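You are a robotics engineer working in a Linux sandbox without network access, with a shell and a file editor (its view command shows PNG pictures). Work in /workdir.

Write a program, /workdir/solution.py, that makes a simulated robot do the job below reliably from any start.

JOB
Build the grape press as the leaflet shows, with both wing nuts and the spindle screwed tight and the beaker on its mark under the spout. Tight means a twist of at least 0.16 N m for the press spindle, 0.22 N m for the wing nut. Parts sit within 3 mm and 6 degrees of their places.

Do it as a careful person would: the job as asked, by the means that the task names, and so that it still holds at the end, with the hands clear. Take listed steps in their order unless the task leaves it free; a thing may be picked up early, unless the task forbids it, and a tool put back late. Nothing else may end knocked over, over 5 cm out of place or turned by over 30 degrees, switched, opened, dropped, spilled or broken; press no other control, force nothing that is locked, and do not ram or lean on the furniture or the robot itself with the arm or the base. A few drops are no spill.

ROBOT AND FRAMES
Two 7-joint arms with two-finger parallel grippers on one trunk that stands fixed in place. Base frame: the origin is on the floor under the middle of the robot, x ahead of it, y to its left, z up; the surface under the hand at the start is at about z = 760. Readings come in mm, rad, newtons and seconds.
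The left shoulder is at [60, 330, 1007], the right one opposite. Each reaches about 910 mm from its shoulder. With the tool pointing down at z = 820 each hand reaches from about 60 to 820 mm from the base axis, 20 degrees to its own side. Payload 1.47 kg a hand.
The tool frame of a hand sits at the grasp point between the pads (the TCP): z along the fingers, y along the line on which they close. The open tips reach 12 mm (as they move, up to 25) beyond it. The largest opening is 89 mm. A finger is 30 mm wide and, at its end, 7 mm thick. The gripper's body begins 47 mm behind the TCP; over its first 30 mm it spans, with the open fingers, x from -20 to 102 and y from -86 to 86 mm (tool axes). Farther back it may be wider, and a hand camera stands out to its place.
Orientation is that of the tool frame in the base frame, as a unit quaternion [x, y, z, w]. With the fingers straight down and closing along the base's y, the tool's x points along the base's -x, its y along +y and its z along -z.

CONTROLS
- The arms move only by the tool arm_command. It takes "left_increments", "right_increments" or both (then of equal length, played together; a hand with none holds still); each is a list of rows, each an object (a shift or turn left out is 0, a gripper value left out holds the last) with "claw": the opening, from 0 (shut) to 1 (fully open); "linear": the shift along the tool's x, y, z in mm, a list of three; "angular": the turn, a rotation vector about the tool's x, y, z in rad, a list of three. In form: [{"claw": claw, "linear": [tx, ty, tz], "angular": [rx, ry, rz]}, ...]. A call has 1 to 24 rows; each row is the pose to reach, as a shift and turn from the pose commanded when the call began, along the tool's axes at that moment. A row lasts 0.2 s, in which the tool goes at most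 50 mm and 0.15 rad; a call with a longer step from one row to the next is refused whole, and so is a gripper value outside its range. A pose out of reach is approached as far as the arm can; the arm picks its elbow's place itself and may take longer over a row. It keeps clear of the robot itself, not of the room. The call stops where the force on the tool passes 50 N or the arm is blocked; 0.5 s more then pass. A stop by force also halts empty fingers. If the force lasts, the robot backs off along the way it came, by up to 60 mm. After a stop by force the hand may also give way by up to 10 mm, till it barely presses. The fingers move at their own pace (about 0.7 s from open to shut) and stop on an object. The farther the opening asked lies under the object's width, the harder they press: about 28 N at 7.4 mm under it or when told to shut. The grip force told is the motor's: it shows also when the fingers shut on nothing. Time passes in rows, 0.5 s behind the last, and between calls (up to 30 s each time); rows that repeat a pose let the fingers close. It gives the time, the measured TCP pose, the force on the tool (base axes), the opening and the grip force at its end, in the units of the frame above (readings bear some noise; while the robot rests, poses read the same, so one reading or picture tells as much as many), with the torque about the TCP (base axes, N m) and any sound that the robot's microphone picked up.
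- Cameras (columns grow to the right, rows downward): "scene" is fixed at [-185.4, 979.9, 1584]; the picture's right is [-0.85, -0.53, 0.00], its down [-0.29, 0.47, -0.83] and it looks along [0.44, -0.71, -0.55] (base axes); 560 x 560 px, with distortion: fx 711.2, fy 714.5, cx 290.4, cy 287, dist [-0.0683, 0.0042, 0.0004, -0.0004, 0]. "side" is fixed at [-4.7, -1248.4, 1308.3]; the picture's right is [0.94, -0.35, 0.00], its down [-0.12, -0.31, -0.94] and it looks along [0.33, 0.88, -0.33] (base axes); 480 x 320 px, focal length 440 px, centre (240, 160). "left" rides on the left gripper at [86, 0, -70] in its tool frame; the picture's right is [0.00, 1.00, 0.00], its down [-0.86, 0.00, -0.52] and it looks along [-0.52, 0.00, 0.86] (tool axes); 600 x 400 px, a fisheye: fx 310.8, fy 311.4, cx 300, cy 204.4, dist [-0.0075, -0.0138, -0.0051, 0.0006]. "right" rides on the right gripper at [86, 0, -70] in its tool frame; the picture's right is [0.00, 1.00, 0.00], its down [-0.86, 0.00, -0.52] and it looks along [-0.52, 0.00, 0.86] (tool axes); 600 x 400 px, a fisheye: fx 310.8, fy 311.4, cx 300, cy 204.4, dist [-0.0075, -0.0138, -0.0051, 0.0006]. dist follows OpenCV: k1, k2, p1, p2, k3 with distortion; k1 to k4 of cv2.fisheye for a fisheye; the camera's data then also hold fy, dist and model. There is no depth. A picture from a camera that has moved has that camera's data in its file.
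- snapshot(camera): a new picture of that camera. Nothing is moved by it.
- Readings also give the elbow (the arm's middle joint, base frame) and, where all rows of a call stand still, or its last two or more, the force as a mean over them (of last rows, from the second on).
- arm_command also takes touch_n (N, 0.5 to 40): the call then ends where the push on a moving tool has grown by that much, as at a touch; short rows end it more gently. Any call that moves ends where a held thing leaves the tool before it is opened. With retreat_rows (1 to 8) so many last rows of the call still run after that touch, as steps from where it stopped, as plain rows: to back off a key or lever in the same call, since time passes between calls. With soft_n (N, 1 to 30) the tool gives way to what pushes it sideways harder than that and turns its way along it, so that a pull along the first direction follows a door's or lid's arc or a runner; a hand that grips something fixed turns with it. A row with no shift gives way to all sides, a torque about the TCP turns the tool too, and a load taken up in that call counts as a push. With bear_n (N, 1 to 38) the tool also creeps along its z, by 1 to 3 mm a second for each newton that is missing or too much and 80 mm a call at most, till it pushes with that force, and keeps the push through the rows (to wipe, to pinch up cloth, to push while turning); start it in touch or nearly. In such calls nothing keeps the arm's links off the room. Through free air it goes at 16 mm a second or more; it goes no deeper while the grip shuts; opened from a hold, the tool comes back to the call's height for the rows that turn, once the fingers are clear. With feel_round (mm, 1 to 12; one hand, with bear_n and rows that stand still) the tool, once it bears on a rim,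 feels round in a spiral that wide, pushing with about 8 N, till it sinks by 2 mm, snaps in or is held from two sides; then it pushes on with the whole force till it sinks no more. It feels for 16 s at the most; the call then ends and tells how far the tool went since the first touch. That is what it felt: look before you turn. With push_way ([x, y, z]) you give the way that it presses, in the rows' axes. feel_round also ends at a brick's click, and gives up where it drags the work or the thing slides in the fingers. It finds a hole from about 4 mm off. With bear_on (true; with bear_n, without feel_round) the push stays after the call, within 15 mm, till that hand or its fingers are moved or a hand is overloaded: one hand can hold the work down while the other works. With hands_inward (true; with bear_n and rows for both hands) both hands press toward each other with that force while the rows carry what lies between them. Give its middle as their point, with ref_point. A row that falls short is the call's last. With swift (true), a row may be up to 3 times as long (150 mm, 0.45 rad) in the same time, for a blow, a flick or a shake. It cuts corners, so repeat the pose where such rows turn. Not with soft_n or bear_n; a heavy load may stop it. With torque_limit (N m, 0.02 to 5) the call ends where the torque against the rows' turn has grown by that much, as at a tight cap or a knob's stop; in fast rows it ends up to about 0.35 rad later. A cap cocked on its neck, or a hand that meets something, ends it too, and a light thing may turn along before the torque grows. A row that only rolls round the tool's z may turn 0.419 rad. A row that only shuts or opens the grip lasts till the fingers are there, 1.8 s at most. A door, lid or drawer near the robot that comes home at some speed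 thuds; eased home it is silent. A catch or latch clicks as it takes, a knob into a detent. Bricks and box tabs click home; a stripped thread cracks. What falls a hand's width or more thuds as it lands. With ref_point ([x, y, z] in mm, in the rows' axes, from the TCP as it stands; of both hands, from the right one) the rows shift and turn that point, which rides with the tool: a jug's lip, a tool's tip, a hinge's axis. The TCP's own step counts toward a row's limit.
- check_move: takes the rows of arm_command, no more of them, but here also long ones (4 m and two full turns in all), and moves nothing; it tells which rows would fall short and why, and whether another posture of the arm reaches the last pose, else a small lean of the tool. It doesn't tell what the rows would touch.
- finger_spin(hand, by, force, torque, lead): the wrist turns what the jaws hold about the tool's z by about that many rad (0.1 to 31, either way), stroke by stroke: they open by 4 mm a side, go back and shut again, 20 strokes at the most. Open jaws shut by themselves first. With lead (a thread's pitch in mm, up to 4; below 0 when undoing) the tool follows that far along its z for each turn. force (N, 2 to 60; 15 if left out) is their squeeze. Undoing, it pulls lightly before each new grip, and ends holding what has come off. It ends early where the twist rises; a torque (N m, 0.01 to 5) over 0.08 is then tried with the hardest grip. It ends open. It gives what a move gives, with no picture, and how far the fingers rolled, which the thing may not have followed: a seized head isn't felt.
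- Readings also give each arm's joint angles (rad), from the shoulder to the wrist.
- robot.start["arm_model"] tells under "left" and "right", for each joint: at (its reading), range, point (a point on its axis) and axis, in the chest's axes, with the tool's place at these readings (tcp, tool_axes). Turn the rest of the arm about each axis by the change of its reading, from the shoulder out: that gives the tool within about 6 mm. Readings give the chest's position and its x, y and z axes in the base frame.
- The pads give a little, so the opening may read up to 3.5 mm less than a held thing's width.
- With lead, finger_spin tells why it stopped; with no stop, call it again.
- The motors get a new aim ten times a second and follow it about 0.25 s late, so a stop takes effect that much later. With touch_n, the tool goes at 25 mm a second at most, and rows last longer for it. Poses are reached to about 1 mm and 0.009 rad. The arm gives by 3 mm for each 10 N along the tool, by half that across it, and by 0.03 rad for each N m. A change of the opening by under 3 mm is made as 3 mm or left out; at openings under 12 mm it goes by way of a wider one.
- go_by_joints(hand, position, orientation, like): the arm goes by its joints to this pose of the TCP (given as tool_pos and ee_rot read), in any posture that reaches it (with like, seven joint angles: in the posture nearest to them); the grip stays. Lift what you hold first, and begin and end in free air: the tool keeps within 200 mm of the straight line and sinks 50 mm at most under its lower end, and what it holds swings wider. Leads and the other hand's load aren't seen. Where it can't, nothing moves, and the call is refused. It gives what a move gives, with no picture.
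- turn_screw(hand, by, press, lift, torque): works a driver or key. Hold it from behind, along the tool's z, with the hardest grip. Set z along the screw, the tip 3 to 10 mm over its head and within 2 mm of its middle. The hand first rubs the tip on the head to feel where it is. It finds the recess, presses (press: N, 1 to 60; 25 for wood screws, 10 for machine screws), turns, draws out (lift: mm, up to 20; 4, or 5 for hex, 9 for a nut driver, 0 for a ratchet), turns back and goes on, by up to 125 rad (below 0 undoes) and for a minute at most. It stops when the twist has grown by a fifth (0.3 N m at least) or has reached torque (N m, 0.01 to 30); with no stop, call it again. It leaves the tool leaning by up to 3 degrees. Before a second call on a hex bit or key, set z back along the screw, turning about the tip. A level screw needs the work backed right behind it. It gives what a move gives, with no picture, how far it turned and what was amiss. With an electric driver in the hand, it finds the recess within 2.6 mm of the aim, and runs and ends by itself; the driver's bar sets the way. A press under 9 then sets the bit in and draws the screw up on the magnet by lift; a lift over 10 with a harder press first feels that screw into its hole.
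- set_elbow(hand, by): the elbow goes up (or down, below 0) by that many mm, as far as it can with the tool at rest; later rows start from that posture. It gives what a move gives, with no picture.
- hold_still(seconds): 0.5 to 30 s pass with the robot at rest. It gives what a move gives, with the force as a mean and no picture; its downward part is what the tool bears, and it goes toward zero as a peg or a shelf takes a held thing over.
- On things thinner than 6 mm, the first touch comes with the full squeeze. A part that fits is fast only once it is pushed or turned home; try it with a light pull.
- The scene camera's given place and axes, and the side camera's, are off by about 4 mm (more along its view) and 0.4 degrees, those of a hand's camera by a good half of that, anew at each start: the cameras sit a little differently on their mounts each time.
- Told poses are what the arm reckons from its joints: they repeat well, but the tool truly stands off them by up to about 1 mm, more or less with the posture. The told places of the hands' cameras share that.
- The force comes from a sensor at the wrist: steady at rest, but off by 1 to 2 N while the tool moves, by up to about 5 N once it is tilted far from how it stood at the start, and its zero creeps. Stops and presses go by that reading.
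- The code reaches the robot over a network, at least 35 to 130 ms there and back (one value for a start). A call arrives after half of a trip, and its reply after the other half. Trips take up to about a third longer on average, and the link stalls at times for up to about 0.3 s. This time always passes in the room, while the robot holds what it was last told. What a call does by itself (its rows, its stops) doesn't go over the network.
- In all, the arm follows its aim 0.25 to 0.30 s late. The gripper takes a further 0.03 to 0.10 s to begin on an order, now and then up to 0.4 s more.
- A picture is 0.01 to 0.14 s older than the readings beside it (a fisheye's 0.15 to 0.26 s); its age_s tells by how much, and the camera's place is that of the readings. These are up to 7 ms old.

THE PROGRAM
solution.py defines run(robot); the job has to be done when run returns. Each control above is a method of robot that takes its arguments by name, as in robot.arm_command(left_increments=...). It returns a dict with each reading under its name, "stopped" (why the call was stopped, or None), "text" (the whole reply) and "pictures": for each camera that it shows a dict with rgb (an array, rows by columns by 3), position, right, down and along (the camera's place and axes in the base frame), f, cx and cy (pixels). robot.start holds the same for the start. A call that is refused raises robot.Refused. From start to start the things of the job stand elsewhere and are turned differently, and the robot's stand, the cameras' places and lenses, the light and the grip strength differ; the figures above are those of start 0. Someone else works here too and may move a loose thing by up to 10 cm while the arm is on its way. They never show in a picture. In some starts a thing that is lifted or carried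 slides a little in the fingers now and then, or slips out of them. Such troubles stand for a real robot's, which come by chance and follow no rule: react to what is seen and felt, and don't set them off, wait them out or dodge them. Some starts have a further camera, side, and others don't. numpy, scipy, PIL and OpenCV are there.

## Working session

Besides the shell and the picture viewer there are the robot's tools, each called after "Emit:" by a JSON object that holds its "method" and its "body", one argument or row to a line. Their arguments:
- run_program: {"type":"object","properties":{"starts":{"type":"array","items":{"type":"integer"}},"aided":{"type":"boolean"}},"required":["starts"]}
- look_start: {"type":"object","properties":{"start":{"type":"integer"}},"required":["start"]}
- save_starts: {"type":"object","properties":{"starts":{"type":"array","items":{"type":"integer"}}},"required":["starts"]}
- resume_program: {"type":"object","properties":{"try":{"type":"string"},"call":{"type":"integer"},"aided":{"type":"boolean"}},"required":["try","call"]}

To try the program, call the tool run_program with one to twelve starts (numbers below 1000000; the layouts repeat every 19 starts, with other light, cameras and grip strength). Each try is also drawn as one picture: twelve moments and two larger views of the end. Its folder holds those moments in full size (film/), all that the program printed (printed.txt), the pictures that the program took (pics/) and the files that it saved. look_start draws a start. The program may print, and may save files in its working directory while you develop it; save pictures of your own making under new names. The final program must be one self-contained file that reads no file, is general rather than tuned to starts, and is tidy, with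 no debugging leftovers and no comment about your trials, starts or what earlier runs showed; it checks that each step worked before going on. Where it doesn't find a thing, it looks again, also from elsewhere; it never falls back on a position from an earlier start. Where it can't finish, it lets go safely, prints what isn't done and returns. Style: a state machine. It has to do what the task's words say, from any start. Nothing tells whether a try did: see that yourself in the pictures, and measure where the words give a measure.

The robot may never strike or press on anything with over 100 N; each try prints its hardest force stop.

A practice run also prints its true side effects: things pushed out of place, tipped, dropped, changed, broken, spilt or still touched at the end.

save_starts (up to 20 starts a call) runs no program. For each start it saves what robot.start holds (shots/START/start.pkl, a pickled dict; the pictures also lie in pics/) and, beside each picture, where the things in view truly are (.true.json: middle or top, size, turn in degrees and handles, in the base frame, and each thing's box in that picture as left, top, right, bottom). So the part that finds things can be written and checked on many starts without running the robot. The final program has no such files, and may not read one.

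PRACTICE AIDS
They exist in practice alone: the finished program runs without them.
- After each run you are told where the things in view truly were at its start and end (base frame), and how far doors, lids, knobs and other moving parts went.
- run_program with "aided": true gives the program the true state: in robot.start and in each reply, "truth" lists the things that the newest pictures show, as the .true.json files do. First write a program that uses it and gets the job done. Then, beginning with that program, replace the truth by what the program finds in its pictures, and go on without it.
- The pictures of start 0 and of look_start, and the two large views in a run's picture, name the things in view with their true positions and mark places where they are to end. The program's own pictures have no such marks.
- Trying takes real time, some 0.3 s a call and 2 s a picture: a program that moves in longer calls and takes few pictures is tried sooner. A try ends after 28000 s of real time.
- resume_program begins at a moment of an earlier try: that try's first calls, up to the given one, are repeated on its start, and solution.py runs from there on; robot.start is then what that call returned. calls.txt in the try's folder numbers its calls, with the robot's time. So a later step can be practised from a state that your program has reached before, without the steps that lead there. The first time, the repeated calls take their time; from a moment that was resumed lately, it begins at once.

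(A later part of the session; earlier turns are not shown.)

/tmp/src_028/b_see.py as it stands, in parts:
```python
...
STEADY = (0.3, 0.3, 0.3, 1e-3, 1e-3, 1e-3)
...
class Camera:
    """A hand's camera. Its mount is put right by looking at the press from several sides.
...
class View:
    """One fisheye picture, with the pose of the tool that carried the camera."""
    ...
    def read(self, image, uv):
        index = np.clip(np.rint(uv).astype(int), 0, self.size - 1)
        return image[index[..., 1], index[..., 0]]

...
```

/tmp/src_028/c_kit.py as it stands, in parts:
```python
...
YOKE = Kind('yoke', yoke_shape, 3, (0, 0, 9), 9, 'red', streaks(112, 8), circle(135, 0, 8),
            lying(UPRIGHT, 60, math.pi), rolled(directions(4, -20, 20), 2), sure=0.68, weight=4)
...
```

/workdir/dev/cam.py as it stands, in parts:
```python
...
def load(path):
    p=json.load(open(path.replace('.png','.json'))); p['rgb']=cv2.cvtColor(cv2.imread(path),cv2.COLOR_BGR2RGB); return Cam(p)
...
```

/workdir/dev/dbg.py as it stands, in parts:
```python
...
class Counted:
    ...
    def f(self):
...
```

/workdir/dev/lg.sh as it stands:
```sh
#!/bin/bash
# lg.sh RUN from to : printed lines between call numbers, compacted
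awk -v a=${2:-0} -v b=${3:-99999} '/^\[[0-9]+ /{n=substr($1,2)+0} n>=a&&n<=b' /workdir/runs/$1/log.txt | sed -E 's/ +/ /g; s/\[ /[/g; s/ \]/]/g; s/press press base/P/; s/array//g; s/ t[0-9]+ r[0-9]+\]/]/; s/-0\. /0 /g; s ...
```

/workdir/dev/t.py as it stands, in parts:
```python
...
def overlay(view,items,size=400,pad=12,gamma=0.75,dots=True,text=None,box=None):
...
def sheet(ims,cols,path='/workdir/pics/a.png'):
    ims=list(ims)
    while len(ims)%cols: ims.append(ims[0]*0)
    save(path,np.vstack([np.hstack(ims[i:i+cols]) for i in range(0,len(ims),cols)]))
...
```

```bash
cd /workdir; cat src/c_kit.py
```

```text
# ---------------------------------------------------------------- the kit

PLATE = 834.0
SHOULDER = 932.0
ROD_TOP = 964.0
SLOT_RADIUS = 56.1
RAILS = (-125.4, -70.4)
BLOCK = np.array([100.0, -55.0, 810.0])
MARK = np.array([-118.1, 0.0, 771.9])


def slot_frame(k):
    return turn(EZ * k * math.pi / 5) @ pose((SLOT_RADIUS, 0, 0))


def press_shape(step, whole=True):
    """The press base, about the middle of its pan, with x pointing away from the spout."""
    s = Shape(step)
    for k in range(10):
        s.join(Shape(step).outline(np.array([(-4.7, -14.4, PLATE), (4.7, -14.4, PLATE),
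                                             (4.7, 14.4, PLATE), (-4.7, 14.4, PLATE)])), slot_frame(k))
    s.rim(70, PLATE).rim(86, 828.5).fill(drum(70, 815, PLATE, n=24), drum(86, 810, 828, n=32), drum(55, BOARD, 810))
    s.box(-150, 90, -118, 118, TABLE, BOARD, foot=False)
    s.fill(block(-148, 88, -116, 116, TABLE, MARK[2]), block(-107, -80, -10, 10, 814, 823))
    for y in (-1, 1):
        s.line((-107, 10 * y, 823), (-88, 10 * y, 823))
        if whole:
            s.cylinder(7, BOARD, SHOULDER, (0, 100 * y, 0), (False, True))
            s.cylinder(4, SHOULDER, ROD_TOP, (0, 100 * y, 0), (False, True))
    if whole:
        s.rim(24.1, 0, 1, 0, MARK).rim(27.3, 0, 1, 0, MARK)
    return s


def stave_shape(step):
    return Shape(step).stack((2.7, 12.2, 0), (4.5, 14, 3), (4.5, 14, 73), (2.7, 12.2, 76))


def band(shape, inner, outer, z0, z1):
    """Fills a ring's wall with short straight pieces."""
    for k in range(16):
        ends = [(r * math.cos(a), r * math.sin(a), z) for r in (inner / math.cos(0.2), outer)
                for a in (-math.pi / 16, math.pi / 16) for z in (z0, z1)]
        shape.fill(Solid(ends).at(turn(EZ * k * math.pi / 8)))
    return shape


def lugs_shape(step, height):
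    return Shape(step).box(66, 87.5, -3.5, 3.5, 0, height).box(-87.5, -66, -3.5, 3.5, 0, height)


def hoop_shape(step):
    s = lugs_shape(step, 16).rim(67, 16).rim(63.5, 16, 1, -1).rim(67, 0, -1).rim(63.5, 0, -1, -1)
    return band(s, 63, 67, 0, 16)


def ring_shape(step):
    s = lugs_shape(step, 14).rim(67, 19).rim(53.5, 19, 1, -1).rim(67, 0, -1).rim(63.5, 0, -1, -1)
    return band(band(s, 63, 67, 0, 16), 53.5, 67, 16, 19)


def plunger_shape(step):
    return Shape(step).cylinder(48.5, 0, 13).cylinder(12, 13, 75.5, ends=(False, True))


def yoke_shape(step):
    s = Shape(step).box(-15, 15, -114, 114, 0, 18)
    for y, radius in ((-100, 4.5), (0, 6.4), (100, 4.5)):
        s.rim(radius, 18, 1, 0, (0, y, 0)).rim(radius, 0, -1, 0, (0, y, 0))
    return s


def nut_shape(step):
    s = Shape(step).wall(8.8, 0, 13.2, 8, n=24).rim(8.8, 0, -1).rim(8, 13.2).rim(3.8, 13.2, 1, 0).rim(5.5, 0, -1, 0)
    for side in (0, math.pi):
        s.prism([(7.6, 2.1), (18, 8.1), (20, 20.1), (11.9, 22.2), (6.2, 10.9)], -2, 2,
                turn(EZ * side) @ turn(EX * math.pi / 2))
    return s.fill(drum(8.8, 0, 13.2, 8))


def spindle_shape(step):
    """The spindle, about the underside of its six-lobed knob."""
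    s = Shape(step).wall(2, -56, -52, 4.4).cylinder(4.4, -52, -31, ends=(False, False))
    s.cylinder(5.2, -31, -18, ends=(False, False)).cylinder(10.7, -18, 0, ends=(True, False))
    n = 6 * round(26 / step)
    edge = circle(1, 0, n) * (23.8 + 1.7 * np.cos(12 * math.pi * np.arange(n) / n))[:, None]
    way = np.roll(edge, -1, 0) - np.roll(edge, 1, 0)
    normal = unit(np.cross(way, EZ))
    s.add(edge, way, -EZ, normal).add(edge + 12 * EZ, way, EZ, normal)
    lobes = np.linalg.norm(edge, axis=1) > 24
    for z in np.arange(step / 2, 12, step):
        s.add((edge + z * EZ)[lobes], EZ, *[(normal + np.roll(normal, k, 0))[lobes] for k in (1, -1)], smooth=True)
    return s.fill(drum(25.8, -3.8, 12))


def tray_shape(step):
    return Shape(step).box(-155, 155, -135, 135, TABLE, BOARD, foot=False)


def rack_shape(step):
    """The tray with the rails for the staves and the block for the spindle."""
    s = tray_shape(step).box(80, 120, -75, -35, BOARD, BLOCK[2], foot=False).rim(6.4, 0, 1, 0, BLOCK)
    for x in RAILS:
        s.box(x - 11, x - 5, -125, 125, BOARD, 785, foot=False).box(x + 5, x + 11, -125, 125, BOARD, 785, foot=False)
    return s


def mat_shape(step):
    """The tray with the mat for the small parts."""
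    return tray_shape(step).box(-140, 140, -126, -76, BOARD, 772, foot=False)


def leaflet_shape(step):
    face = np.array([(0, -210, TABLE), (0, 210, TABLE), (151, 210, 1022), (151, -210, 1022)])
    return Shape(step).outline(face).fill(Solid([*face, (280, -210, TABLE), (280, 210, TABLE)]))


def beaker_shape(step):
    s = Shape(step).wall(24, 5.7, 36).rim(21, 0, -1).rim(24.1, 36)
    if step < 3:
        s.rim(22, 36, 1, -1).rim(21.8, 4.5, 1, 0)
    radial = circle(1, 0, round(150 / step))
    s.add(radial * 24 + 5.7 * EZ, np.cross(EZ, radial), radial - 0.5 * EZ, radial, smooth=True)
    return band(s.fill(drum(21, 0, 4.4, 23.4)), 22, 24, 4.4, 36)


def lying(axes, spins, period):
    """Rotations that point a part's z along each axis, spun about it in so many steps of a period."""
    out = []
    for axis in axes:
        base = frame((0, 0, 0), axis, np.cross(EZ, axis) if abs(axis[2]) < 0.999 else EX)[:3, :3]
        out += [base @ rot(EZ * period * k / spins) for k in range(spins)]
    return np.array(out)


def rolled(axes, spins):
    """Rotations that point a bar's y along half of some axes, rolled about it in steps of a quarter turn."""
    return lying([axis for axis in axes if axis[1] >= 0], spins, spins * math.pi / 2) @ rot(EX * math.pi / 2)


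def directions(step, low=-90, high=90):
    """Directions about step degrees apart, between two elevations."""
    out = []
    for up in np.radians(np.arange(high, low - 1, -step)):
        out += list(circle(math.cos(up), math.sin(up), max(1, round(360 * math.cos(up) / step))))
    return out


def rotations_about_z(half, step):
    return np.array([rot(EZ * a) for a in span(half, step)])


def streaks(length, z):
    """Level rows of probes in many directions."""
    return np.array([np.outer(span(length, length / 4), way) + EZ * z for way in circle(1, 0, 36)[:18]])


class Kind:
    """A sort of thing: its shape, how to spot it and the ways it may lie.

    Where its middle lies at height over the ground, one set of probes round that middle shows
    its tint and the halo doesn't.
    """

    def __init__(self, name, build, step, middle, height, tint, probes, halo, usual, unusual=None,
                 busy=False, sure=0.55, level=False, weight=0.3, play=1.7, lugs=None, turned=False):
        self.name, self.shape, self.rough = name, build(step), build(2 * step)
        self.middle, self.height = np.array(middle, float), height
        self.tint, self.probes, self.halo = tint, probes.reshape(-1, *probes.shape[-2:]), halo
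        self.usual, self.unusual = usual, usual if unusual is None else unusual
        self.busy, self.sure, self.level, self.lugs, self.turned = busy, sure, level, lugs, turned
        self.weight, self.play = weight, play
        self.corners = np.vstack([s.corners for s in self.shape.solids])
        self.radius = np.linalg.norm(self.corners - self.middle, axis=1).max()
        self.coarse = np.clip(self.radius / 30, 1.3, 2.4)

    def shown_by(self, fit):
        """Whether a fit found enough of the edges, and in more than one picture."""
        return fit.match > self.sure and fit.evidence > 2 * min(self.radius, 35) and len(fit.views) > 1

    def balls(self):
        return np.vstack([skin(solid, 4 * self.shape.step) for solid in self.shape.solids])


UPRIGHT = [EZ]
TRAY_AREA, TRAY_HALO = grid(span(140, 35), span(120, 30), [0]), circle(1, 0, 4) * (175, 150, 0)
PRESS = Kind('press base', press_shape, 4, (0, 0, PLATE), PLATE - TABLE, 'red', circle(35, 0, 8), circle(110, 0, 8),
             rotations_about_z(0.5, 0.06), lying(UPRIGHT, 90, 2 * math.pi), level=True)
RACK = Kind('rack tray', rack_shape, 5, (0, 0, BOARD), 10, 'warm', TRAY_AREA, TRAY_HALO,
            rotations_about_z(0.2, 0.04), level=True)
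MAT = Kind('mat tray', mat_shape, 5, (0, 0, BOARD), 10, 'warm', TRAY_AREA, TRAY_HALO,
           rotations_about_z(0.2, 0.04), level=True)
LEAFLET = Kind('leaflet', leaflet_shape, 5, (75.5, 0, 891), 131, 'white',
               np.array([(75 * u, y, 131 * u) for u in span(0.9, 0.3) for y in span(200, 40)]),
               np.array([(-85, -100, -131), (-85, 100, -131), (-40, -230, -70), (-40, 230, -70)]),
               rotations_about_z(0.3, 0.03), level=True)
STAVE = Kind('stave', stave_shape, 2, (0, 0, 38), 6, 'warm', streaks(30, 3), circle(50, 0, 8),
             lying(directions(9, 0, 0)[:20], 2, math.pi), lying(directions(11, 0), 8, math.pi), busy=True)
HOOP = Kind('lower hoop', hoop_shape, 3, (0, 0, 8), 8, 'black', circle(65.5, 6, 20), circle(40, 0, 8),
            lying(UPRIGHT, 30, math.pi), lying(directions(9, 18), 1, math.pi), weight=2, lugs=lugs_shape(2, 16))
RING = Kind('top ring', ring_shape, 3, (0, 0, 10), 10, 'grey', circle(60, 8, 20), circle(35, 0, 8),
            lying(UPRIGHT, 30, math.pi), lying(directions(9, 18), 1, math.pi), weight=2, lugs=lugs_shape(2, 14))
PLUNGER = Kind('plunger', plunger_shape, 3, (0, 0, 45), 45, 'grey', circle(6, 29, 4), circle(26, 29, 8),
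               lying(UPRIGHT, 1, math.pi), lying(directions(10, -40), 1, math.pi), weight=3, turned=True)
YOKE = Kind('yoke', yoke_shape, 3, (0, 0, 9), 9, 'red', streaks(112, 8), circle(135, 0, 8),
            lying(UPRIGHT, 60, math.pi), rolled(directions(4, -20, 20), 2), sure=0.68, weight=4)
NUT = Kind('wing nut', nut_shape, 1.5, (0, 0, 9), 9, 'warm', circle(5, 0, 4), circle(32, 0, 8),
           lying(directions(15), 12, math.pi), busy=True, sure=0.5)
SPINDLE = Kind('spindle', spindle_shape, 1.5, (0, 0, 4), 23, 'black', circle(9, 4, 8), circle(45, 0, 8),
               lying(directions(9, 0, 54), 2, math.pi / 3), lying(directions(10), 2, math.pi / 3),
               sure=0.5, weight=1.6, play=4.5, turned=True)
BEAKER = Kind('beaker', beaker_shape, 2, (0, 0, 18), 20, 'enamel', circle(15, 12, 12), circle(42, 8, 8),
              lying(directions(9, 45), 1, math.pi), lying(directions(10), 1, math.pi), sure=0.52, turned=True)
```

```bash
cd /workdir; grep -n -A8 '^\[583 .*shove' runs/028_start108/log.txt | cut -c1-330; echo ...; tail -22 runs/028_start108/log.txt | cut -c1-200; echo; grep -h '^    ! ' runs/028_start*/log.txt | grep -v 'touch\|twist\|torque' | cut -c1-200 | sed -E 's/[0-9]+/N/g' | sort | uniq -c | sort -rn | head -20
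```

```text
377:[583 t969 r761] shove 
378-    refused 586 go_by_joints it found no way there; nothing moved
379-    refused 588 go_by_joints it found no way there; nothing moved
380-    refused 590 go_by_joints it found no way there; nothing moved
381-    ! 591 ['left hand out of reach, approached as far as the arm can: row 7 (row 7: the arm would meet the other arm; short by 11.0 mm and 0.0 rad)']
382-    ! 592 ['left hand out of reach, approached as far as the arm can: row 1 (row 1: the arm would meet the other arm; short by 25.0 mm and 0.0 rad)']
383-yoke, shove: the left arm was stopped on its way
384-[592 t982 r768] recover 
385-[592 t982 r768] find_press_again 
...
[3351 t5919 r5102] align 
    hand yoke v629 m0.75 d[-0.4  0.2 -1.   0.   0.6 -0. ]
[3353 t5920 r5104] seat 
    feel free [0.6 0.4 1. ] F[-1.8  0.3 -0.7]
[3357 t5925 r5109] release 
[3359 t5928 r5111] find 
    rec yoke v[630, 631, 632] m0.87 e864 d[ 0.5  1.7 -1.5  1.3  2.4  0.3]
[3369 t5942 r5121] plan 
    left w60 c4.29/0.03 15>15 PERCH [ 344. -369.  785.]
[3369 t5942 r5122] approach 
    rec yoke v[633] m0.70 e129 d[-0.3 -0.3 -0.4  0.   0.  -0. ]
[3377 t5957 r5130] grasp 
    feel free [-0.   0.8 -0.6] F[0.9 0.4 1.6]
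    shut 18.1 F[1.6 0.3 2.1]
[3382 t5965 r5135] transport 
yoke, transport: there is no free way for the arm
[3382 t5965 r5135] give_up 
    feel free [-0.3  0.2 -0.3] F[ 0.7  0.3 -1.4]
[3385 t5970 r5141] finish 
Not done: yoke, wing nut, wing nut, spindle, beaker
TRUE staves(10) 0.8; beaker 153.8,-390.6,0.0; hoop -0.1,-0.7,0.0 -90d; plunger 0.9,0.3,0.0; ring 0.9,-0.7,0.5 89d; yoke -108.5,-247.9,-156.0
END calls 3393 t5980 real 5149 cpu 1190 left 5

      5     ! N ['left hand out of reach, approached as far as the arm can: row N (row N: the arm would meet the other arm; short by N.N mm and N.N rad)']
      4     ! N ['stopped in row N (right hand): the held thing left the tool; the commanded pose is now the measured one']
      1     ! N ['stopped in row N (left hand): the held thing left the tool; the commanded pose is now the measured one']
```

```bash
cd /workdir; cat dev/grips.py; python3 dev/grips.py 028 | tail -30; bash dev/lg.sh 028_start107 118 200 | cut -c1-260; bash dev/lg.sh 028_start116 285 312 | cut -c1-300
```

```text
import re,glob,sys,collections
rows=[]
for d in sorted(sum([glob.glob(f'/workdir/runs/{p}*') for p in sys.argv[1].split(',')],[])):
    try: L=open(d+'/log.txt').read().split('\n')
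    except: continue
    kind=None; cur=None; state=None
    for l in L:
        m=re.match(r'\[(\d+) t(\d+) r\d+\] (\w+)',l)
        if m: call,state=int(m.group(1)),m.group(3)
        if '===' in l: kind=l.split('===')[1].strip().split(' ',1)[1]
        m=re.match(r'    (left|right) w(\d+) c([\d.]+)/([\d.]+) (\d+)>(\d+) (\w+)',l)
        if m: cur=dict(run=d[14:17]+'/'+d.split('start')[1],call=call,kind=kind,w=int(m.group(2)),cost=float(m.group(4)),lean=m.group(5)+'>'+m.group(6),to=m.group(7),gap=None,out='ok'); rows.append(cur)
        if cur is None: continue
        if l.startswith('    shut') and state=='grasp': cur['gap']=float(l.split()[1])
        if l.startswith('DROP'): cur['out']='inj'
        if re.match(r'[a-z]',l) and ': ' in l and cur['out']=='ok' and state in('approach','grasp','transport','align','seat','check'): cur['out']=state+':'+l.split(': ')[1][-22:]
        if state=='next_step': cur=None
if __name__=='__main__':
    C=collections.defaultdict(collections.Counter)
    for r in rows:
        if r['gap'] is not None and r['out']!='inj': C[r['kind'],r['w']][r['out']]+=1
    for k in sorted(C): print(k,dict(C[k]))
    if len(sys.argv)>2:
        for r in rows:
            if r['kind']==sys.argv[2] and r['gap'] is not None and r['out'] not in('inj',) and (r['w']!=40 or r['out']!='ok'): print(*r.values(),end=' | ')
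('beaker', 48) {'ok': 11}
('lower hoop', 7) {'ok': 12, 'align:shifted in the fingers': 1}
('plunger', 24) {'ok': 12, 'transport:was stopped on its way': 1}
('spindle', 16) {'ok': 3}
('spindle', 52) {'ok': 8}
('stave', 9) {'ok': 121, 'transport:was stopped on its way': 1}
('stave', 28) {'ok': 1}
('top ring', 7) {'ok': 12, 'grasp:t has left the fingers': 1}
('wing nut', 22) {'ok': 16, 'grasp:t has left the fingers': 1, 'grasp:ingers did not take it': 1, 'align:t has left the fingers': 1}
('wing nut', 40) {'ok': 24}
('yoke', 19) {'ok': 3}
('yoke', 20) {'ok': 1}
('yoke', 25) {'ok': 1}
('yoke', 30) {'ok': 11, 'transport:was stopped on its way': 1}
('yoke', 31) {'ok': 1}
('yoke', 56) {'ok': 5}
('yoke', 57) {'ok': 14, 'grasp:is caught on something': 1}
('yoke', 58) {'ok': 26, 'transport:was stopped on its way': 1}
('yoke', 59) {'ok': 7}
('yoke', 60) {'ok': 3, 'transport:o free way for the arm': 2}
('yoke', 61) {'ok': 2}
('yoke', 63) {'ok': 1}
('yoke', 66) {'seat:it does not go in': 1}

[118] check  | P v[27] m0.90 e1378 d[-0.1 -0.2 0 0 0 0.] | rec stave v[27] m0.77 e60 d[-0.2 0.1 0.2 -0.1 0.1 -0.3] | off [0.1 0.4 0.3 0.1 -0.1 -0.3]
[120] seated 
[120] next_step === 2 stave
[120] plan  | right w9 c0.22/0.17 0>0 final [433. 19. 808.]
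[120] approach  | rec stave v[28] m0.77 e72 d[0.1 -0.7 0.1 0 0 -0.]
[125] grasp  | feel free [-0.2 0.2 -0.1] F[0.1 -0.4 0.3] | shut 8.8 F[0.1 -0.4 0.3]
[130] transport  | ! 132 ['stopped in row 9 (right hand): the held thing left the tool; the commanded pose is now the measured one'] |stave, transport: the right arm was stopped on its way
[132] recover 
[134] find  | rec stave v[29, 30, 31] m0.17 e-120 d[-0.7 -1.9 0.6 -2. 0.7 3.] | closely stave v[29, 30, 31] 20.7s (0.83, 432, ([521.5, -240.4, 839.6]), ([-0.59, 0.81, -0.])) | gone stave [433. 70. 808.] | closely stave v[32, 33, 34] 4.4s None | rec stave v[32,
[153] plan  | right w28 c2.72/0.82 15>75 PERCH [521. -241. 839.]
[153] approach  | rec stave v[35] m0.85 e120 d[-0.4 0.3 0.2 0 0 -0.]
[157] grasp  | feel free [-0.1 0.3 -0.1] F[-0.3 -1.3 0.7] | feel touch [-0.1 0.5 2.5] F[-0.6 -1.3 1.] | shut 28.0 F[0. -0.8 2.1]
[163] transport 
[165] align  | hand stave v36 m0.82 d[-0.5 0.2 0.4 -0.3 -0.2 -0.1]
[167] seat  | feel touch [-0.3 0.3 2.6] F[-0.5 -1.1 -1.1]
[171] release 
[173] find  | rec stave v[37, 38, 39] m0.76 e253 d[0.1 -0.4 0.3 0.3 -0.2 -0.2]
[185] plan  | right w9 c0.22/0.17 0>0 final [433. 70. 808.]
[185] approach  | rec stave v[40] m0.83 e84 d[-0.2 0.1 0.1 0 0 0.]
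[189] grasp  | feel free [0.1 0.1 -0.5] F[0. -0.5 0.4] | shut 9.2 F[0. -0.4 0.5]
[193] transport 
[195] align  | hand stave v41 m0.78 d[0.5 0.2 -0.2 -0.1 0.5 -0.1] | P v[41] m0.88 e1463 d[-0.1 0 -0.1 0 0. 0.1]
[197] seat  | feel free [0.1 0.6 2.8] F[-1.8 -1.1 5.3]

[285] check  | P v[49] m0.81 e1329 d[-0.1 -0.3 0 0 0 0.1] | rec stave v[49] m0.83 e71 d[-0.2 0.2 0.2 0.6 -0.3 0.4] | off [-0.1 0.6 0.2 0.5 -0.1 0.4]
[287] seated 
[287] next_step === 10 lower hoop
[287] plan  | left w7 c0.53/0.22 15>15 PERCH [288. -307. 778.]
[287] approach  | refused 292 go_by_joints it found no way there; nothing moved | refused 294 go_by_joints it found no way there; nothing moved | refused 296 go_by_joints it found no way there; nothing moved | ! 298 ['left hand out of reach, approached as far as the arm can: row 1 (row 1: the arm wo
[298] recover 
[298] find  | rec lower hoop v[50, 51, 52] m0.67 e844 d[-0.3 0.9 -2.4 0.1 0.2 0.1]
[308] plan  | right w7 c0.84/0.45 15>15 final [287. -306. 778.]
[308] approach  | rec lower hoop v[53] m0.70 e211 d[-0.3 -0.5 -0.2 0 0 -0.]
```

```bash
cd /workdir; cat dev/t.py; cat dev/fits.py; cat dev/pl.py
```

```text
import glob,pickle,sys,time
sys.path.insert(0,'/workdir/dev')
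import os
for _f in sorted(glob.glob('/workdir/src/*.py')): exec(compile(open(_f).read(),_f,'exec'))
np.set_printoptions(suppress=True,precision=2,linewidth=200)
def save(path,rgb): cv2.imwrite(path,cv2.cvtColor(np.ascontiguousarray(rgb),cv2.COLOR_RGB2BGR))
def survey(s,told=False):
    f=glob.glob(f'/workdir/runs/00[67]_start{s}/e.pkl')[0]
    L=pickle.load(open(f,'rb')); cams={'l':Camera(),'r':Camera()}; V={}
    for tag,p,tp,tR,gap in L[2:-1]:
        tool=pose(tp,tR)
        if told: tool=frame(p['position'],p['along'],p['right'])@inv(MOUNT)
        V[tag]=View(p,cams['l' if tag[0] in 'ls' else 'r'],tool,gap)
    return V,cams,L[-1][1]
def overlay(view,items,size=400,pad=12,gamma=0.75,dots=True,text=None,box=None):
    pts=[]
    for shape,T in items:
        rows=shape.seen_from(apply(inv(T),view.pose[:3,3])); pts.append(view.project(apply(T,rows[:,:3])))
    uv=np.vstack(pts) if pts else np.zeros((0,2))
    if box is None:
        lo=np.clip(uv.min(0)-pad,0,[560,360]); hi=np.clip(uv.max(0)+pad,40,[600,400])
    else: lo,hi=np.array(box[:2],float),np.array(box[2:],float)
    s=size/max(hi-lo); mid=(lo+hi)/2
    A=np.array([[s,0,size/2-s*mid[0]],[0,s,size/2-s*mid[1]]])
    im=cv2.warpAffine((255*(view.rgb/255.)**gamma).astype(np.uint8),A,(size,size),flags=cv2.INTER_CUBIC)
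    if dots:
        for u in uv@A[:,:2].T+A[:,2]: cv2.circle(im,tuple(int(x) for x in np.round(u*8)),7,(0,255,255),-1,cv2.LINE_AA,3)
    if text: cv2.putText(im,text,(4,16),0,0.5,(255,255,255),1,cv2.LINE_AA)
    return im
def sheet(ims,cols,path='/workdir/pics/a.png'):
    ims=list(ims)
    while len(ims)%cols: ims.append(ims[0]*0)
    save(path,np.vstack([np.hstack(ims[i:i+cols]) for i in range(0,len(ims),cols)]))
def show(T): return np.r_[T[:3,3],np.degrees([yaw_of(T),tilt_of(T)])]
def loadlog(run):
    D=pickle.load(open(glob.glob(f'/workdir/runs/{run}*/log.pkl')[0],'rb')); cams={}; V=[]
    for v in D['views']:
        c=cams.setdefault(v['cam'],Camera(STEADY)); c.mount=v['mount']; p=v['picture']
        if np.ndim(p['rgb'])<3: p['rgb']=cv2.imdecode(p['rgb'],1)
        V.append(View(p,c,v['tool'],v['gap']))
    return V,D
def diff(A,B): return np.r_[A[:3,3]-B[:3,3],np.degrees(rotvec(A@inv(B)))]
from scipy.optimize import least_squares
def pfit(build,par,free,sets,reaches=(4,3,2,2,1.5),blockers=None,fitpose=True):
    """sets: list of [T, views]; shape parameters shared"""
    par=dict(par)
    for reach in reaches:
        sh=build(par); E=sh.edges
        J=np.array([(build(dict(par,**{k:par[k]+1e-3})).edges[:,:3]-E[:,:3])/1e-3 for k in free]).reshape(len(free),len(E),3)
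        A=[];b=[];w=[]; n=len(free)+6*len(sets)
        for j,(T,views) in enumerate(sets):
            for v in views:
                eye=apply(inv(T),v.pose[:3,3]); idx=np.nonzero(sh.facing(eye))[0]
                for s in sh.solids: idx=idx[~s.hides(E[idx,:3],eye)]
                idx=idx[v.shows(apply(T,E[idx,:3]),blockers[j] if blockers else ())]
                if not len(idx): continue
                P=apply(T,E[idx,:3]); W=E[idx,3:6]@T[:3,:3].T; uv=v.project(P); al=unit(v.project(P+W)-uv)
                off,cl=v.nearest_edges(uv,al,reach); N=np.cross(unit(P-v.pose[:3,3]),W); ln=np.linalg.norm(N,axis=1); N=unit(N)
                N=N*((v.project(P+N)-uv)*al[:,::-1]*(-1,1)).sum(1)[:,None]
                r=np.zeros((len(P),n)); r[:,:len(free)]=np.einsum('knj,nj->nk',J[:,idx]@T[:3,:3].T,N)
                if fitpose: r[:,len(free)+6*j:len(free)+6*j+6]=np.hstack([N,np.cross(P-T[:3,3],N)/20])
                A.append(r);b.append(off);w.append(cl*ln)
        A=np.vstack(A);b=np.concatenate(b);w=np.concatenate(w);x=np.zeros(n)
        for i in range(5):
            t=w/(1+((A@x-b)/(0.15+reach/5))**2); x=np.linalg.solve(A.T@(A*t[:,None])+np.eye(n)*1.0,A.T@(b*t))
        for k,d in zip(free,x): par[k]+=d
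        for j,s in enumerate(sets): s[0]=nudged(s[0],x[len(free)+6*j:len(free)+6*j+6]*[1,1,1,.05,.05,.05],s[0][:3,3])
    print({k:round(float(par[k]),2) for k in free},'med',np.median(np.abs(A@x-b)[w>0.2]).round(2))
    return par
def calib(s):
    V,cams,tr=survey(s,True); b=[t for t in tr if t['name']=='grape press base'][0]
    a=math.radians(b['yaw']+90); T0=flat(b['centre'][0]+30*math.cos(a),b['centre'][1]+30*math.sin(a),0,a)
    f=Fit(PRESS.shape,T0,[V[k] for k in('p0','p1','p2','r0','r1')],(5,5,.5,1e-3,1e-3,.1),camera=cams['r']).run(5,4,3,2,2,1.5)
    g=Fit(PRESS.shape,f.T,[V[k] for k in('l0','l1','s0','s1')],(1,1,.3,1e-3,1e-3,.003),camera=cams['l']).run(6,5,4,3,2,2,1.5)
    return V,f.T,tr
np.set_printoptions(legacy='1.25')
# usage: fits.py RUNDIR view[,view..] [size] : overlays of logged fits (cyan = result)
exec(open('/workdir/dev/t.py').read())
KINDS={k.name:k for k in (PRESS,LEAFLET,RACK,MAT,STAVE,YOKE,PLUNGER,SPINDLE,RING,HOOP,BEAKER,NUT)}
V,D=loadlog(sys.argv[1]); ims=[]; size=int(sys.argv[3]) if len(sys.argv)>3 else 450
for tok in sys.argv[2].split(','):
    full=tok.endswith('f'); n=int(tok.rstrip('f'))
    fs=[f for f in D['fits'] if n in f[2] and (full or f[1] not in('press base','leaflet','rack tray','mat tray'))]
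    items=[(KINDS[f[1]].shape,f[4]) for f in fs]
    if full or not items: ims.append(overlay(V[n],[],size,box=(100,0,500,400),text=tok))
    else: ims.append(overlay(V[n],items,size,pad=25,text=tok+' '+fs[0][0]))
sheet(ims,min(len(ims),1800//size))
exec(open('/workdir/dev/t.py').read())
class FA:
    def __init__(s,st,name):
        s.name=name; chest=pose(st['chest position'],np.array(st['chest axes']).T); s.chain=Chain(st['arm_model'][name],chest)
KINDS={k.name:k for k in (PRESS,LEAFLET,RACK,MAT,STAVE,YOKE,PLUNGER,SPINDLE,RING,HOOP,BEAKER,NUT)}
def scene(s):
    st=pickle.load(open(f'/workdir/shots/{s%19}/start.pkl','rb')); arms=[FA(st,'right'),FA(st,'left')]
    sc=Scene([a.chain.shoulder for a in arms]); sc.things=[Thing(KINDS[n],T) for n,T in pickle.load(open(f'/tmp/scene{s}.pkl','rb'))]
    return arms,sc,sc.one(PRESS).T
def upto(sc,P,kind):
    for step in STEPS:
        if step.kind is kind: return step
        th=sc.one(step.kind)
        if th: th.move(P@step.seat); th.seat=step.seat
def why(arms,sc,th,place,n=25):
    pl=Planner(arms,sc,th); seen={}
    for base,pinch,k,goal in pl.options(place):
        key=(PINCHES[th.kind].index(pinch),k); r=seen.setdefault(key,dict(low=round(np.degrees(lean(th.T@pinch.T@Pinch.TURNS[k]))),high=round(np.degrees(lean(goal@pinch.T@Pinch.TURNS[k]))),best=-99,pick=0,own=0,goal=0,ikp=set(),ikg=set(),ways=0,post=0))
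        for g in pinch.grips(k):
            gap=g.width+SLACK; c=pl.clearance(pl.room,th.T@g.T,gap); r['best']=round(max(r['best'],c),1)
            if c<1: continue
            r['pick']+=1
            if pl.clearance(pl.own,g.T,gap)<1: continue
            r['own']+=1
            if pl.clearance(pl.room,goal@g.T,gap)<1: continue
            r['goal']+=1
            r['ikp']|={a.name[0] for a in arms if pl.postures(a,th.T@g.T)}; r['ikg']|={a.name[0] for a in arms if pl.postures(a,goal@g.T)}
            if r['ways']<3:
                h=pl.ways(g,th.T,np.zeros(3)); t=pl.ways(g,goal,place.aside); r['w']=(bool(h),bool(t)); r['ways']+=bool(h and t)
                if h and t: r['p']=[(bool(pl.posture(a,*h)),bool(pl.posture(a,*t[::-1]))) for a in arms]
            break
    for k,r in list(seen.items())[:n]: print(k,r)
def checkpoint(run,call):
    D=pickle.load(open(f'/workdir/runs/{run}/log.pkl','rb')); d=D['ck'][call]; st=d['start']; arms=[FA(st,'right'),FA(st,'left')]
    sc=Scene([a.chain.shoulder for a in arms]); sc.things=[Thing(KINDS[n],T) for n,T,_ in d['things']]
    for t,(_,_,seat) in zip(sc.things,d['things']): t.seat=seat
    return arms,sc,(None if d['thing'] is None else sc.things[d['thing']]),STEPS[len(STEPS)-d['todo']]
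def tell(c): return c and '%s w%.0f c%.2f/%.2f %.0f>%.0f %s tip z %.1f'%(c.arm.name,c.grip.width,c.cost,c.grip.cost,np.degrees(lean(c.thing.T@c.grip.T)),np.degrees(lean(c.goal@c.grip.T)),'final' if c.place.final else 'PERCH',apply(c.thing.T@c.grip.T,EZ*finger_tip(c.grip.width))[2])
```

```bash
cd /workdir; cat src/f_scene.py src/c_spot.py
```

```text
# ---------------------------------------------------------------- what stands where

class Thing:
    """A thing whose pose is known. A part that is in its place has a seat: that pose on the press."""

    def __init__(self, kind, T):
        self.kind, self.seat = kind, None
        self.move(T)

    def move(self, T):
        self.T, self.bodies, self.centre = T, self.kind.shape.bodies(T), apply(T, self.kind.middle)


class Scene:
    def __init__(self, shoulders):
        self.things = []
        self.fixtures = [block(-500, 1500, -1500, 1500, TABLE - 100, TABLE)]
        self.fixtures += [drum(75, TABLE, 1080).at(pose((*shoulder[:2], 0))) for shoulder in shoulders]

    def loose(self, kind):
        return [thing for thing in self.things if thing.kind is kind and thing.seat is None]

    def one(self, kind):
        return next(iter(self.loose(kind)), None)

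    def note(self, kind, T):
        self.things.append(Thing(kind, T))
        return self.things[-1]

    def is_new(self, kind, T):
        return all(math.dist(apply(T, kind.middle), other.centre) > 12 for other in self.things if other.kind is kind)

    def bodies(self, *but):
        return [body for thing in self.things if thing not in but for body in thing.bodies]

    def fences(self):
        """What lies beyond the trays isn't known, so the hands keep high there."""
        if not self.one(LEAFLET):
            return [block(150, 1500, -1500, 1500, TABLE, 1030)]
        if not self.one(RACK):
            return [block(-300, 900, 150, 1200, TABLE, 900).at(self.one(PRESS).T)]
        return [fence.at(self.one(RACK).T) for fence in (block(-100, 900, 215, 900, TABLE, 930),
                                                         block(185, 900, 85, 900, TABLE, 810))]

    def table_edge(self):
        """A wall along the table's front edge, a little before the trays."""
        return block(-400, -175, -1500, 1500, TABLE, 900).at(self.one(MAT).T)

    def room(self, *but, fenced=True):
        return Room(self.fixtures + self.bodies(*but) + (self.fences() if fenced else []))

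    def unexplained(self, view):
        """A picture without the edges of the things that are known."""
        points, pieces = [], []
        for thing in self.things:
            rows = thing.kind.shape.seen_from(apply(inv(thing.T), view.pose[:3, 3]))
            rows = rows[view.shows(apply(thing.T, rows[:, :3]), self.bodies(thing))]
            points.append(apply(thing.T, rows[:, :3]))
            pieces.append(rows[:, 3:6] @ thing.T[:3, :3].T * thing.kind.shape.step)
        return view.besides(np.vstack(points), np.vstack(pieces))

    def settled(self, kind, fit):
        """A part's fit, set level on the ground if the pictures allow that; None if it floats or sinks in."""
        room, fit = self.room(fenced=False), by_lugs(kind, fit) if kind.lugs else fit
        ceiling = apply(fit.T, kind.corners)[:, 2].max() + 10
        if tilt_of(fit.T) < 0.15:
            T = flat(*apply(fit.T, kind.middle)[:2], 0, yaw_of(fit.T))
            ground = room.ground(apply(T, kind.corners * 0.8)[:, :2], ceiling)
            T[2, 3] = np.percentile(ground, 80) - kind.corners[:, 2].min()
            if abs(T[2, 3] - fit.T[2, 3]) < 12:
                level = Fit(kind.shape, T, fit.views, LEVEL, blockers=fit.blockers).run(5, 4, 3, 2)
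                if level.match > fit.match - 0.13:
                    return level
        middle = np.array([[*apply(fit.T, kind.middle), 0]])
        if abs(room.clearance(placed(kind.balls, fit.T), 9) - 0.5) > 6 or room.clearance(middle, 2) < 2:
            return None
        corners = apply(fit.T, kind.corners)
        gaps = corners[:, 2] - room.ground(corners[:, :2], ceiling)
        gap = gaps[gaps > -2.5].min(initial=9)
        if gap < 2.5:
            give = (3, 3, 0.15, 0.1, 0.1, 0.1)
            return Fit(kind.shape, shifted(fit.T, -gap * EZ), fit.views, give, blockers=fit.blockers).run(2, 2)
        return fit

    def places(self, centre, half, step, heights):
        """Points at some heights over whatever a part may lie on, in the square round a place."""
        xy, room = centre[:2] + grid(span(half, step), span(half, step)), self.room(fenced=False)
        xy = xy[self.one(LEAFLET).bodies[0].distance(np.column_stack([xy, np.full(len(xy), BOARD)])) > 1]
        floors = np.unique(np.vstack([np.column_stack([xy, room.ground(xy, ceiling)])
                                      for ceiling in (800, 900, np.inf)]), axis=0)
        return np.vstack([floors + EZ * height for height in heights])

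    def search(self, kind, views, centre, half, wanted=1, count=5):
        """Looks in the square round a place for things of a kind that lie as usual. Notes and gives them."""
        if kind.level:
            places = np.array([*centre[:2], TABLE + kind.height]) + grid(span(half, 12), span(half, 12), [0])
        else:
            places = self.places(centre, half, 5, [kind.height])
        found = []
        for fit in self.telling(kind, guess(kind, views, places, count, self.bodies())):
            if len(found) < wanted and (fit := fit if kind.level else self.settled(kind, fit)):
                found.append(self.note(kind, fit.T))
        return found

    def search_closely(self, kind, views, centre, half):
        """The fit of a part that is not yet known and may lie any way round in the square about a place; or None."""
        views, blockers = [self.unexplained(view) for view in views], self.bodies()
        thinnest = np.abs(kind.corners - kind.middle).max(0).min()
        heights = np.arange(min(thinnest, 20), min(kind.radius + 10, 70), 5 * kind.coarse)
        fits = guess(kind, views, self.places(centre, half, 5, [kind.height]), 5, blockers)
        fits += comb(kind, views, self.places(centre, half, 2.8 * kind.coarse, heights), blockers)
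        return next(self.telling(kind, fits), None)

    def telling(self, kind, fits):
        """Those of some fits that show a new thing, the clearest first."""
        for fit in sorted(fits, key=lambda fit: -fit.evidence):
            if kind.shown_by(fit) and self.is_new(kind, fit.T):
                yield fit

    def review(self, views):
        """Follows the trays and the loose parts that some pictures show. Forgets and gives those that are gone."""
        parts = [thing for thing in self.things if thing.seat is None and not thing.kind.level]
        for tray in (self.one(RACK), self.one(MAT)):
            fit = self.refit(tray, views, LEVEL, 5, 4, 3, 2)
            if fit.length > 1500 and fit.match < 0.55:
                fit = best([fit, *spot(tray.kind, views, tray.centre, tray.kind.usual @ tray.T[:3, :3], fit.blockers)])
            change = fit.T @ inv(tray.T)
            if fit.length > 1500 and fit.match > 0.6 and np.dot(apart(fit.T, tray.T), (1, 100)) > 3:
                riders = [part for part in parts if tray.bodies[0].distance(np.array([*part.centre[:2], BOARD - 5])) < 0]
                for thing in (tray, *riders):
                    thing.move(change @ thing.T)
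        fits = [self.refit(part, views, (1.5, 1.5, 0.5, 0.01, 0.01, 0.05), 4, 3, 2) for part in parts]
        gone = [part for part, fit in zip(parts, fits) if fit.length > 5 * part.kind.radius and fit.match < 0.47]
        self.things = [thing for thing in self.things if thing not in gone]
        return gone

    def refit(self, thing, views, give, *reaches, **options):
        return Fit(thing.kind.shape, thing.T, views, give, blockers=self.bodies(thing), **options).run(*reaches)

    def recognise(self, kind, views, poses, give, *but):
        """The best fit of a part from some likely poses; the things in but don't hide it."""
        blockers = self.bodies(*but)
        return best(Fit(kind.shape, T, views, give, blockers=blockers).run(*reaches)
                    for T in poses for reaches in ((3, 2, 2), (6, 4, 3, 2, 2)))

    def assembly(self, *but):
        """The shape of the press with the parts that are in their places."""
        shape = Shape(PRESS.shape.step).join(PRESS.shape)
        for thing in self.things:
            if thing.seat is not None and thing not in but:
                shape.join(thing.kind.rough, thing.seat)
        return shape

    def move_press(self, T):
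        self.one(PRESS).move(T)
        for thing in self.things:
            if thing.seat is not None:
                thing.move(T @ thing.seat)

    def fit_press(self, views, T, give, *but, **options):
        """Fits the press as it stands; the things in but only hide it."""
        hiding = [thing for thing in self.things if thing.kind is not PRESS and (thing.seat is None or thing in but)]
        fit = Fit(self.assembly(*but), T, views, (give, give, 0.4, 1e-3, 1e-3, give / 100),
                  blockers=[body for thing in hiding for body in thing.bodies], **options)
        return fit.run(*range(2 * give + 2, 1, -1), 1.5)

    def search_press(self, views, *but):
        """The best fit of the press, with what is built on it, where it stood or up to 12 cm from there."""
        press, built = self.one(PRESS), copy.copy(PRESS)
        fits = [self.fit_press(views, press.T, 5, *but)]
        built.shape = built.rough = self.assembly(*but)
        for aside in grid(span(80, 80), span(80, 80), [0]) if fits[0].match < 0.6 else ():
            for fit in spot(built, views, press.centre + aside, PRESS.usual @ press.T[:3, :3]):
                fits.append(self.fit_press(views, fit.T, 5, *but))
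        return best(fits)

    def find_staves(self, views):
        """Notes a stave at each place in the rails that isn't seen to be empty."""
        rack = self.one(RACK).T
        poses = [rack @ pose((x, y, BOARD)) for x in RAILS for y in span(104, 52)]
        for stave in [self.note(STAVE, T) for T in poses if self.is_new(STAVE, T)]:
            fit = self.refit(stave, views, (1, 4, 0.3, 1e-3, 1e-3, 1e-3), 6, 4, 3, 2)
            stave.move(fit.T)
            if fit.evidence < -25:
                self.things.remove(stave)


# ---------------------------------------------------------------- spotting

def hints(kind, views, places, count, blockers=()):
    """The places whose colour and clutter speak most for a thing of this kind."""
    total, seen = np.zeros((len(places), len(kind.probes))), np.zeros(len(places))
    for view in views:
        image = view.tint(kind.tint) * view.corners() if kind.busy else view.tint(kind.tint)
        shown = view.shows(places, blockers)
        inside = view.read(image, view.project(places[shown, None, None] + kind.probes)).mean(2)
        outside = view.read(image, view.project(places[shown, None] + kind.halo)).mean(1, keepdims=True)
        total[shown] += np.sqrt(inside) * (1 - 0.7 * outside)
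        seen += shown
    merit, chosen = total.max(1) / (seen + 0.5), []
    while len(chosen) < count and merit.max(initial=0) > 0.1:
        chosen.append(places[merit.argmax()])
        merit[np.linalg.norm(places - chosen[-1], axis=1) < max(20, 0.25 * kind.radius)] = 0
    return chosen


def peaks(kind, views, centre, rotations, shifts, count, coarse=1.0):
    """The scores and poses at which a thing, its middle shifted from a centre, lies best on the pictures' edges."""
    pixel = min(np.linalg.norm(v.pose[:3, 3] - centre) / v.focal[0] for v in views)
    blur = coarse * float(np.clip(round(1.8 / pixel), 2, 3))
    scores = sweep(kind.rough, kind.middle, views, centre, rotations, shifts, blur)
    found, least = [], 0.6 * scores.max()
    while len(found) < count and scores.max() > least:
        k, i = np.unravel_index(scores.argmax(), scores.shape)
        found.append((scores[k, i], pose(centre + shifts[i] - rotations[k] @ kind.middle, rotations[k])))
        alike = np.einsum('nij,ij->n', rotations, rotations[k]) > 1 + 2 * math.cos(0.45)
        alike |= kind.turned & (rotations[:, :, 2] @ rotations[k, :, 2] > math.cos(0.6))
        scores[np.ix_(alike, (np.abs(shifts - shifts[i]) / coarse < (10, 10, 5)).all(1))] = -np.inf
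    return found


def spot(kind, views, centre, rotations, blockers=()):
    """Fits of a thing whose middle is near a place."""
    views = [view for view in views if view.within(view.project(centre))]
    half, rise, tries, give = (42, 0, 1, LEVEL) if kind.level else (15, 9, 3, LOOSE)
    shifts = grid(span(half, 3), span(half, 3), span(rise, 4.5))
    return [Fit(kind.shape, T, views, give, blockers=blockers).run(5, 4, 3, 2)
            for _, T in (peaks(kind, views, centre, rotations, shifts, tries) if views else ())]


def guess(kind, views, places, count, blockers):
    """Fits of a thing that lies as usual, at the most promising of some places."""
    return [fit for place in hints(kind, views, places, count, blockers)
            for fit in spot(kind, views, place, kind.usual, blockers)]


def comb(kind, views, places, blockers):
    """Fits of a part that may lie any way round, with its middle at any of some places."""
    starts, cells = [], np.floor(places / (60, 60, 120) - (0, 0, 0.3)) @ (1, 1e3, 1e6)
    for cell in np.unique(cells):
        here = places[cells == cell]
        centre = here.mean(0)
        if len(seeing := [view for view in views if view.within(view.project(centre))]) > 1:
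            starts += [(*peak, seeing) for peak in peaks(kind, seeing, centre, kind.unusual, here - centre, 3, kind.coarse)]
    starts.sort(key=lambda start: -start[0])
    over = pose(kind.middle) @ turn(EX * math.pi) @ pose(-kind.middle)
    fits = [Fit(kind.shape, T @ flip, seeing, blockers=blockers).run(*range(round(4 * kind.coarse), 1, -1))
            for flip, count in ((np.eye(4), 30), (over, 6)) for _, T, seeing in starts[:count]]
    return [by_lugs(kind, fit) for fit in fits] if kind.lugs else fits


def by_lugs(kind, fit):
    """A round part's fit, turned about its axis to where its lugs show best."""
    turns, origin = fit.T[:3, :3] @ rotations_about_z(math.pi / 2, 0.03), fit.T[:3, 3]
    scores = sweep(kind.lugs, np.zeros(3), fit.views, origin, turns, np.zeros((1, 3)), 2)
    return Fit(kind.shape, pose(origin, turns[scores.argmax()]), fit.views, blockers=fit.blockers).run(3, 2)


def best(fits):
    return max(fits, key=lambda fit: fit.match)


def fit_in_hand(kind, hold, view):
    """The fit of a held part: where it was gripped or slid straight down, unless it has clearly swung."""
    _, closing, along = view.tool[:3, :3].T
    down = unit(closing * closing[2] - EZ + 0.01 * along)
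    axes, pivot = np.column_stack([np.cross(closing, down), closing, down]), apply(view.tool, 12 * EZ)

    def fit(aside, slide, swing, give, *reaches):
        T = nudged(view.tool @ hold, np.concatenate([axes @ (aside, 0, slide), closing * swing]), pivot)
        return Fit(kind.shape, T, [view], give, axes, pivot=apply(inv(T), pivot)).run(*reaches)
    firm, *slid = [fit(0, slide, 0, (0.6, 0.4, 1, 0.012, 0.02, 0.012), 4, 3, 2, 2) for slide in range(0, 18, 3)]
    swung = [fit(*moved, (4, 0.5, 4, 0.03, 0.15, 0.03), 6, 4, 3, 2) for moved in grid((-4, 0, 4), (0, 5), span(0.3, 0.15))]
    return max((firm.match, firm), (best(slid).match - 0.025, best(slid)), (best(swung).match - 0.12, best(swung)),
               key=lambda pair: pair[0])[1]
```

```bash
cd /workdir; cat > /tmp/y1.py <<'E'
exec(open('/workdir/dev/t.py').read())
D=pickle.load(open('/workdir/runs/028_start108/log.pkl','rb'))
def V(n):
    v=D['views'][n]; c=Camera(STEADY); c.mount=v['mount']; p=dict(v['picture']); p['rgb']=cv2.imdecode(p['rgb'],1); return View(p,c,v['tool'],v['gap'])
ims=[]
for n in (73,77,78,79,82,83,84,90,91):
    fs=[f for f in D['fits'] if n in f[2] and f[1]=='yoke']
    ims.append(overlay(V(n),[(YOKE.shape,fs[-1][4])],520,pad=15,dots=False,text=str(n)))
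sheet(ims,3)
E
OPENBLAS_NUM_THREADS=1 timeout -s INT 200 python3 /tmp/y1.py
```

```text
(no output)
```

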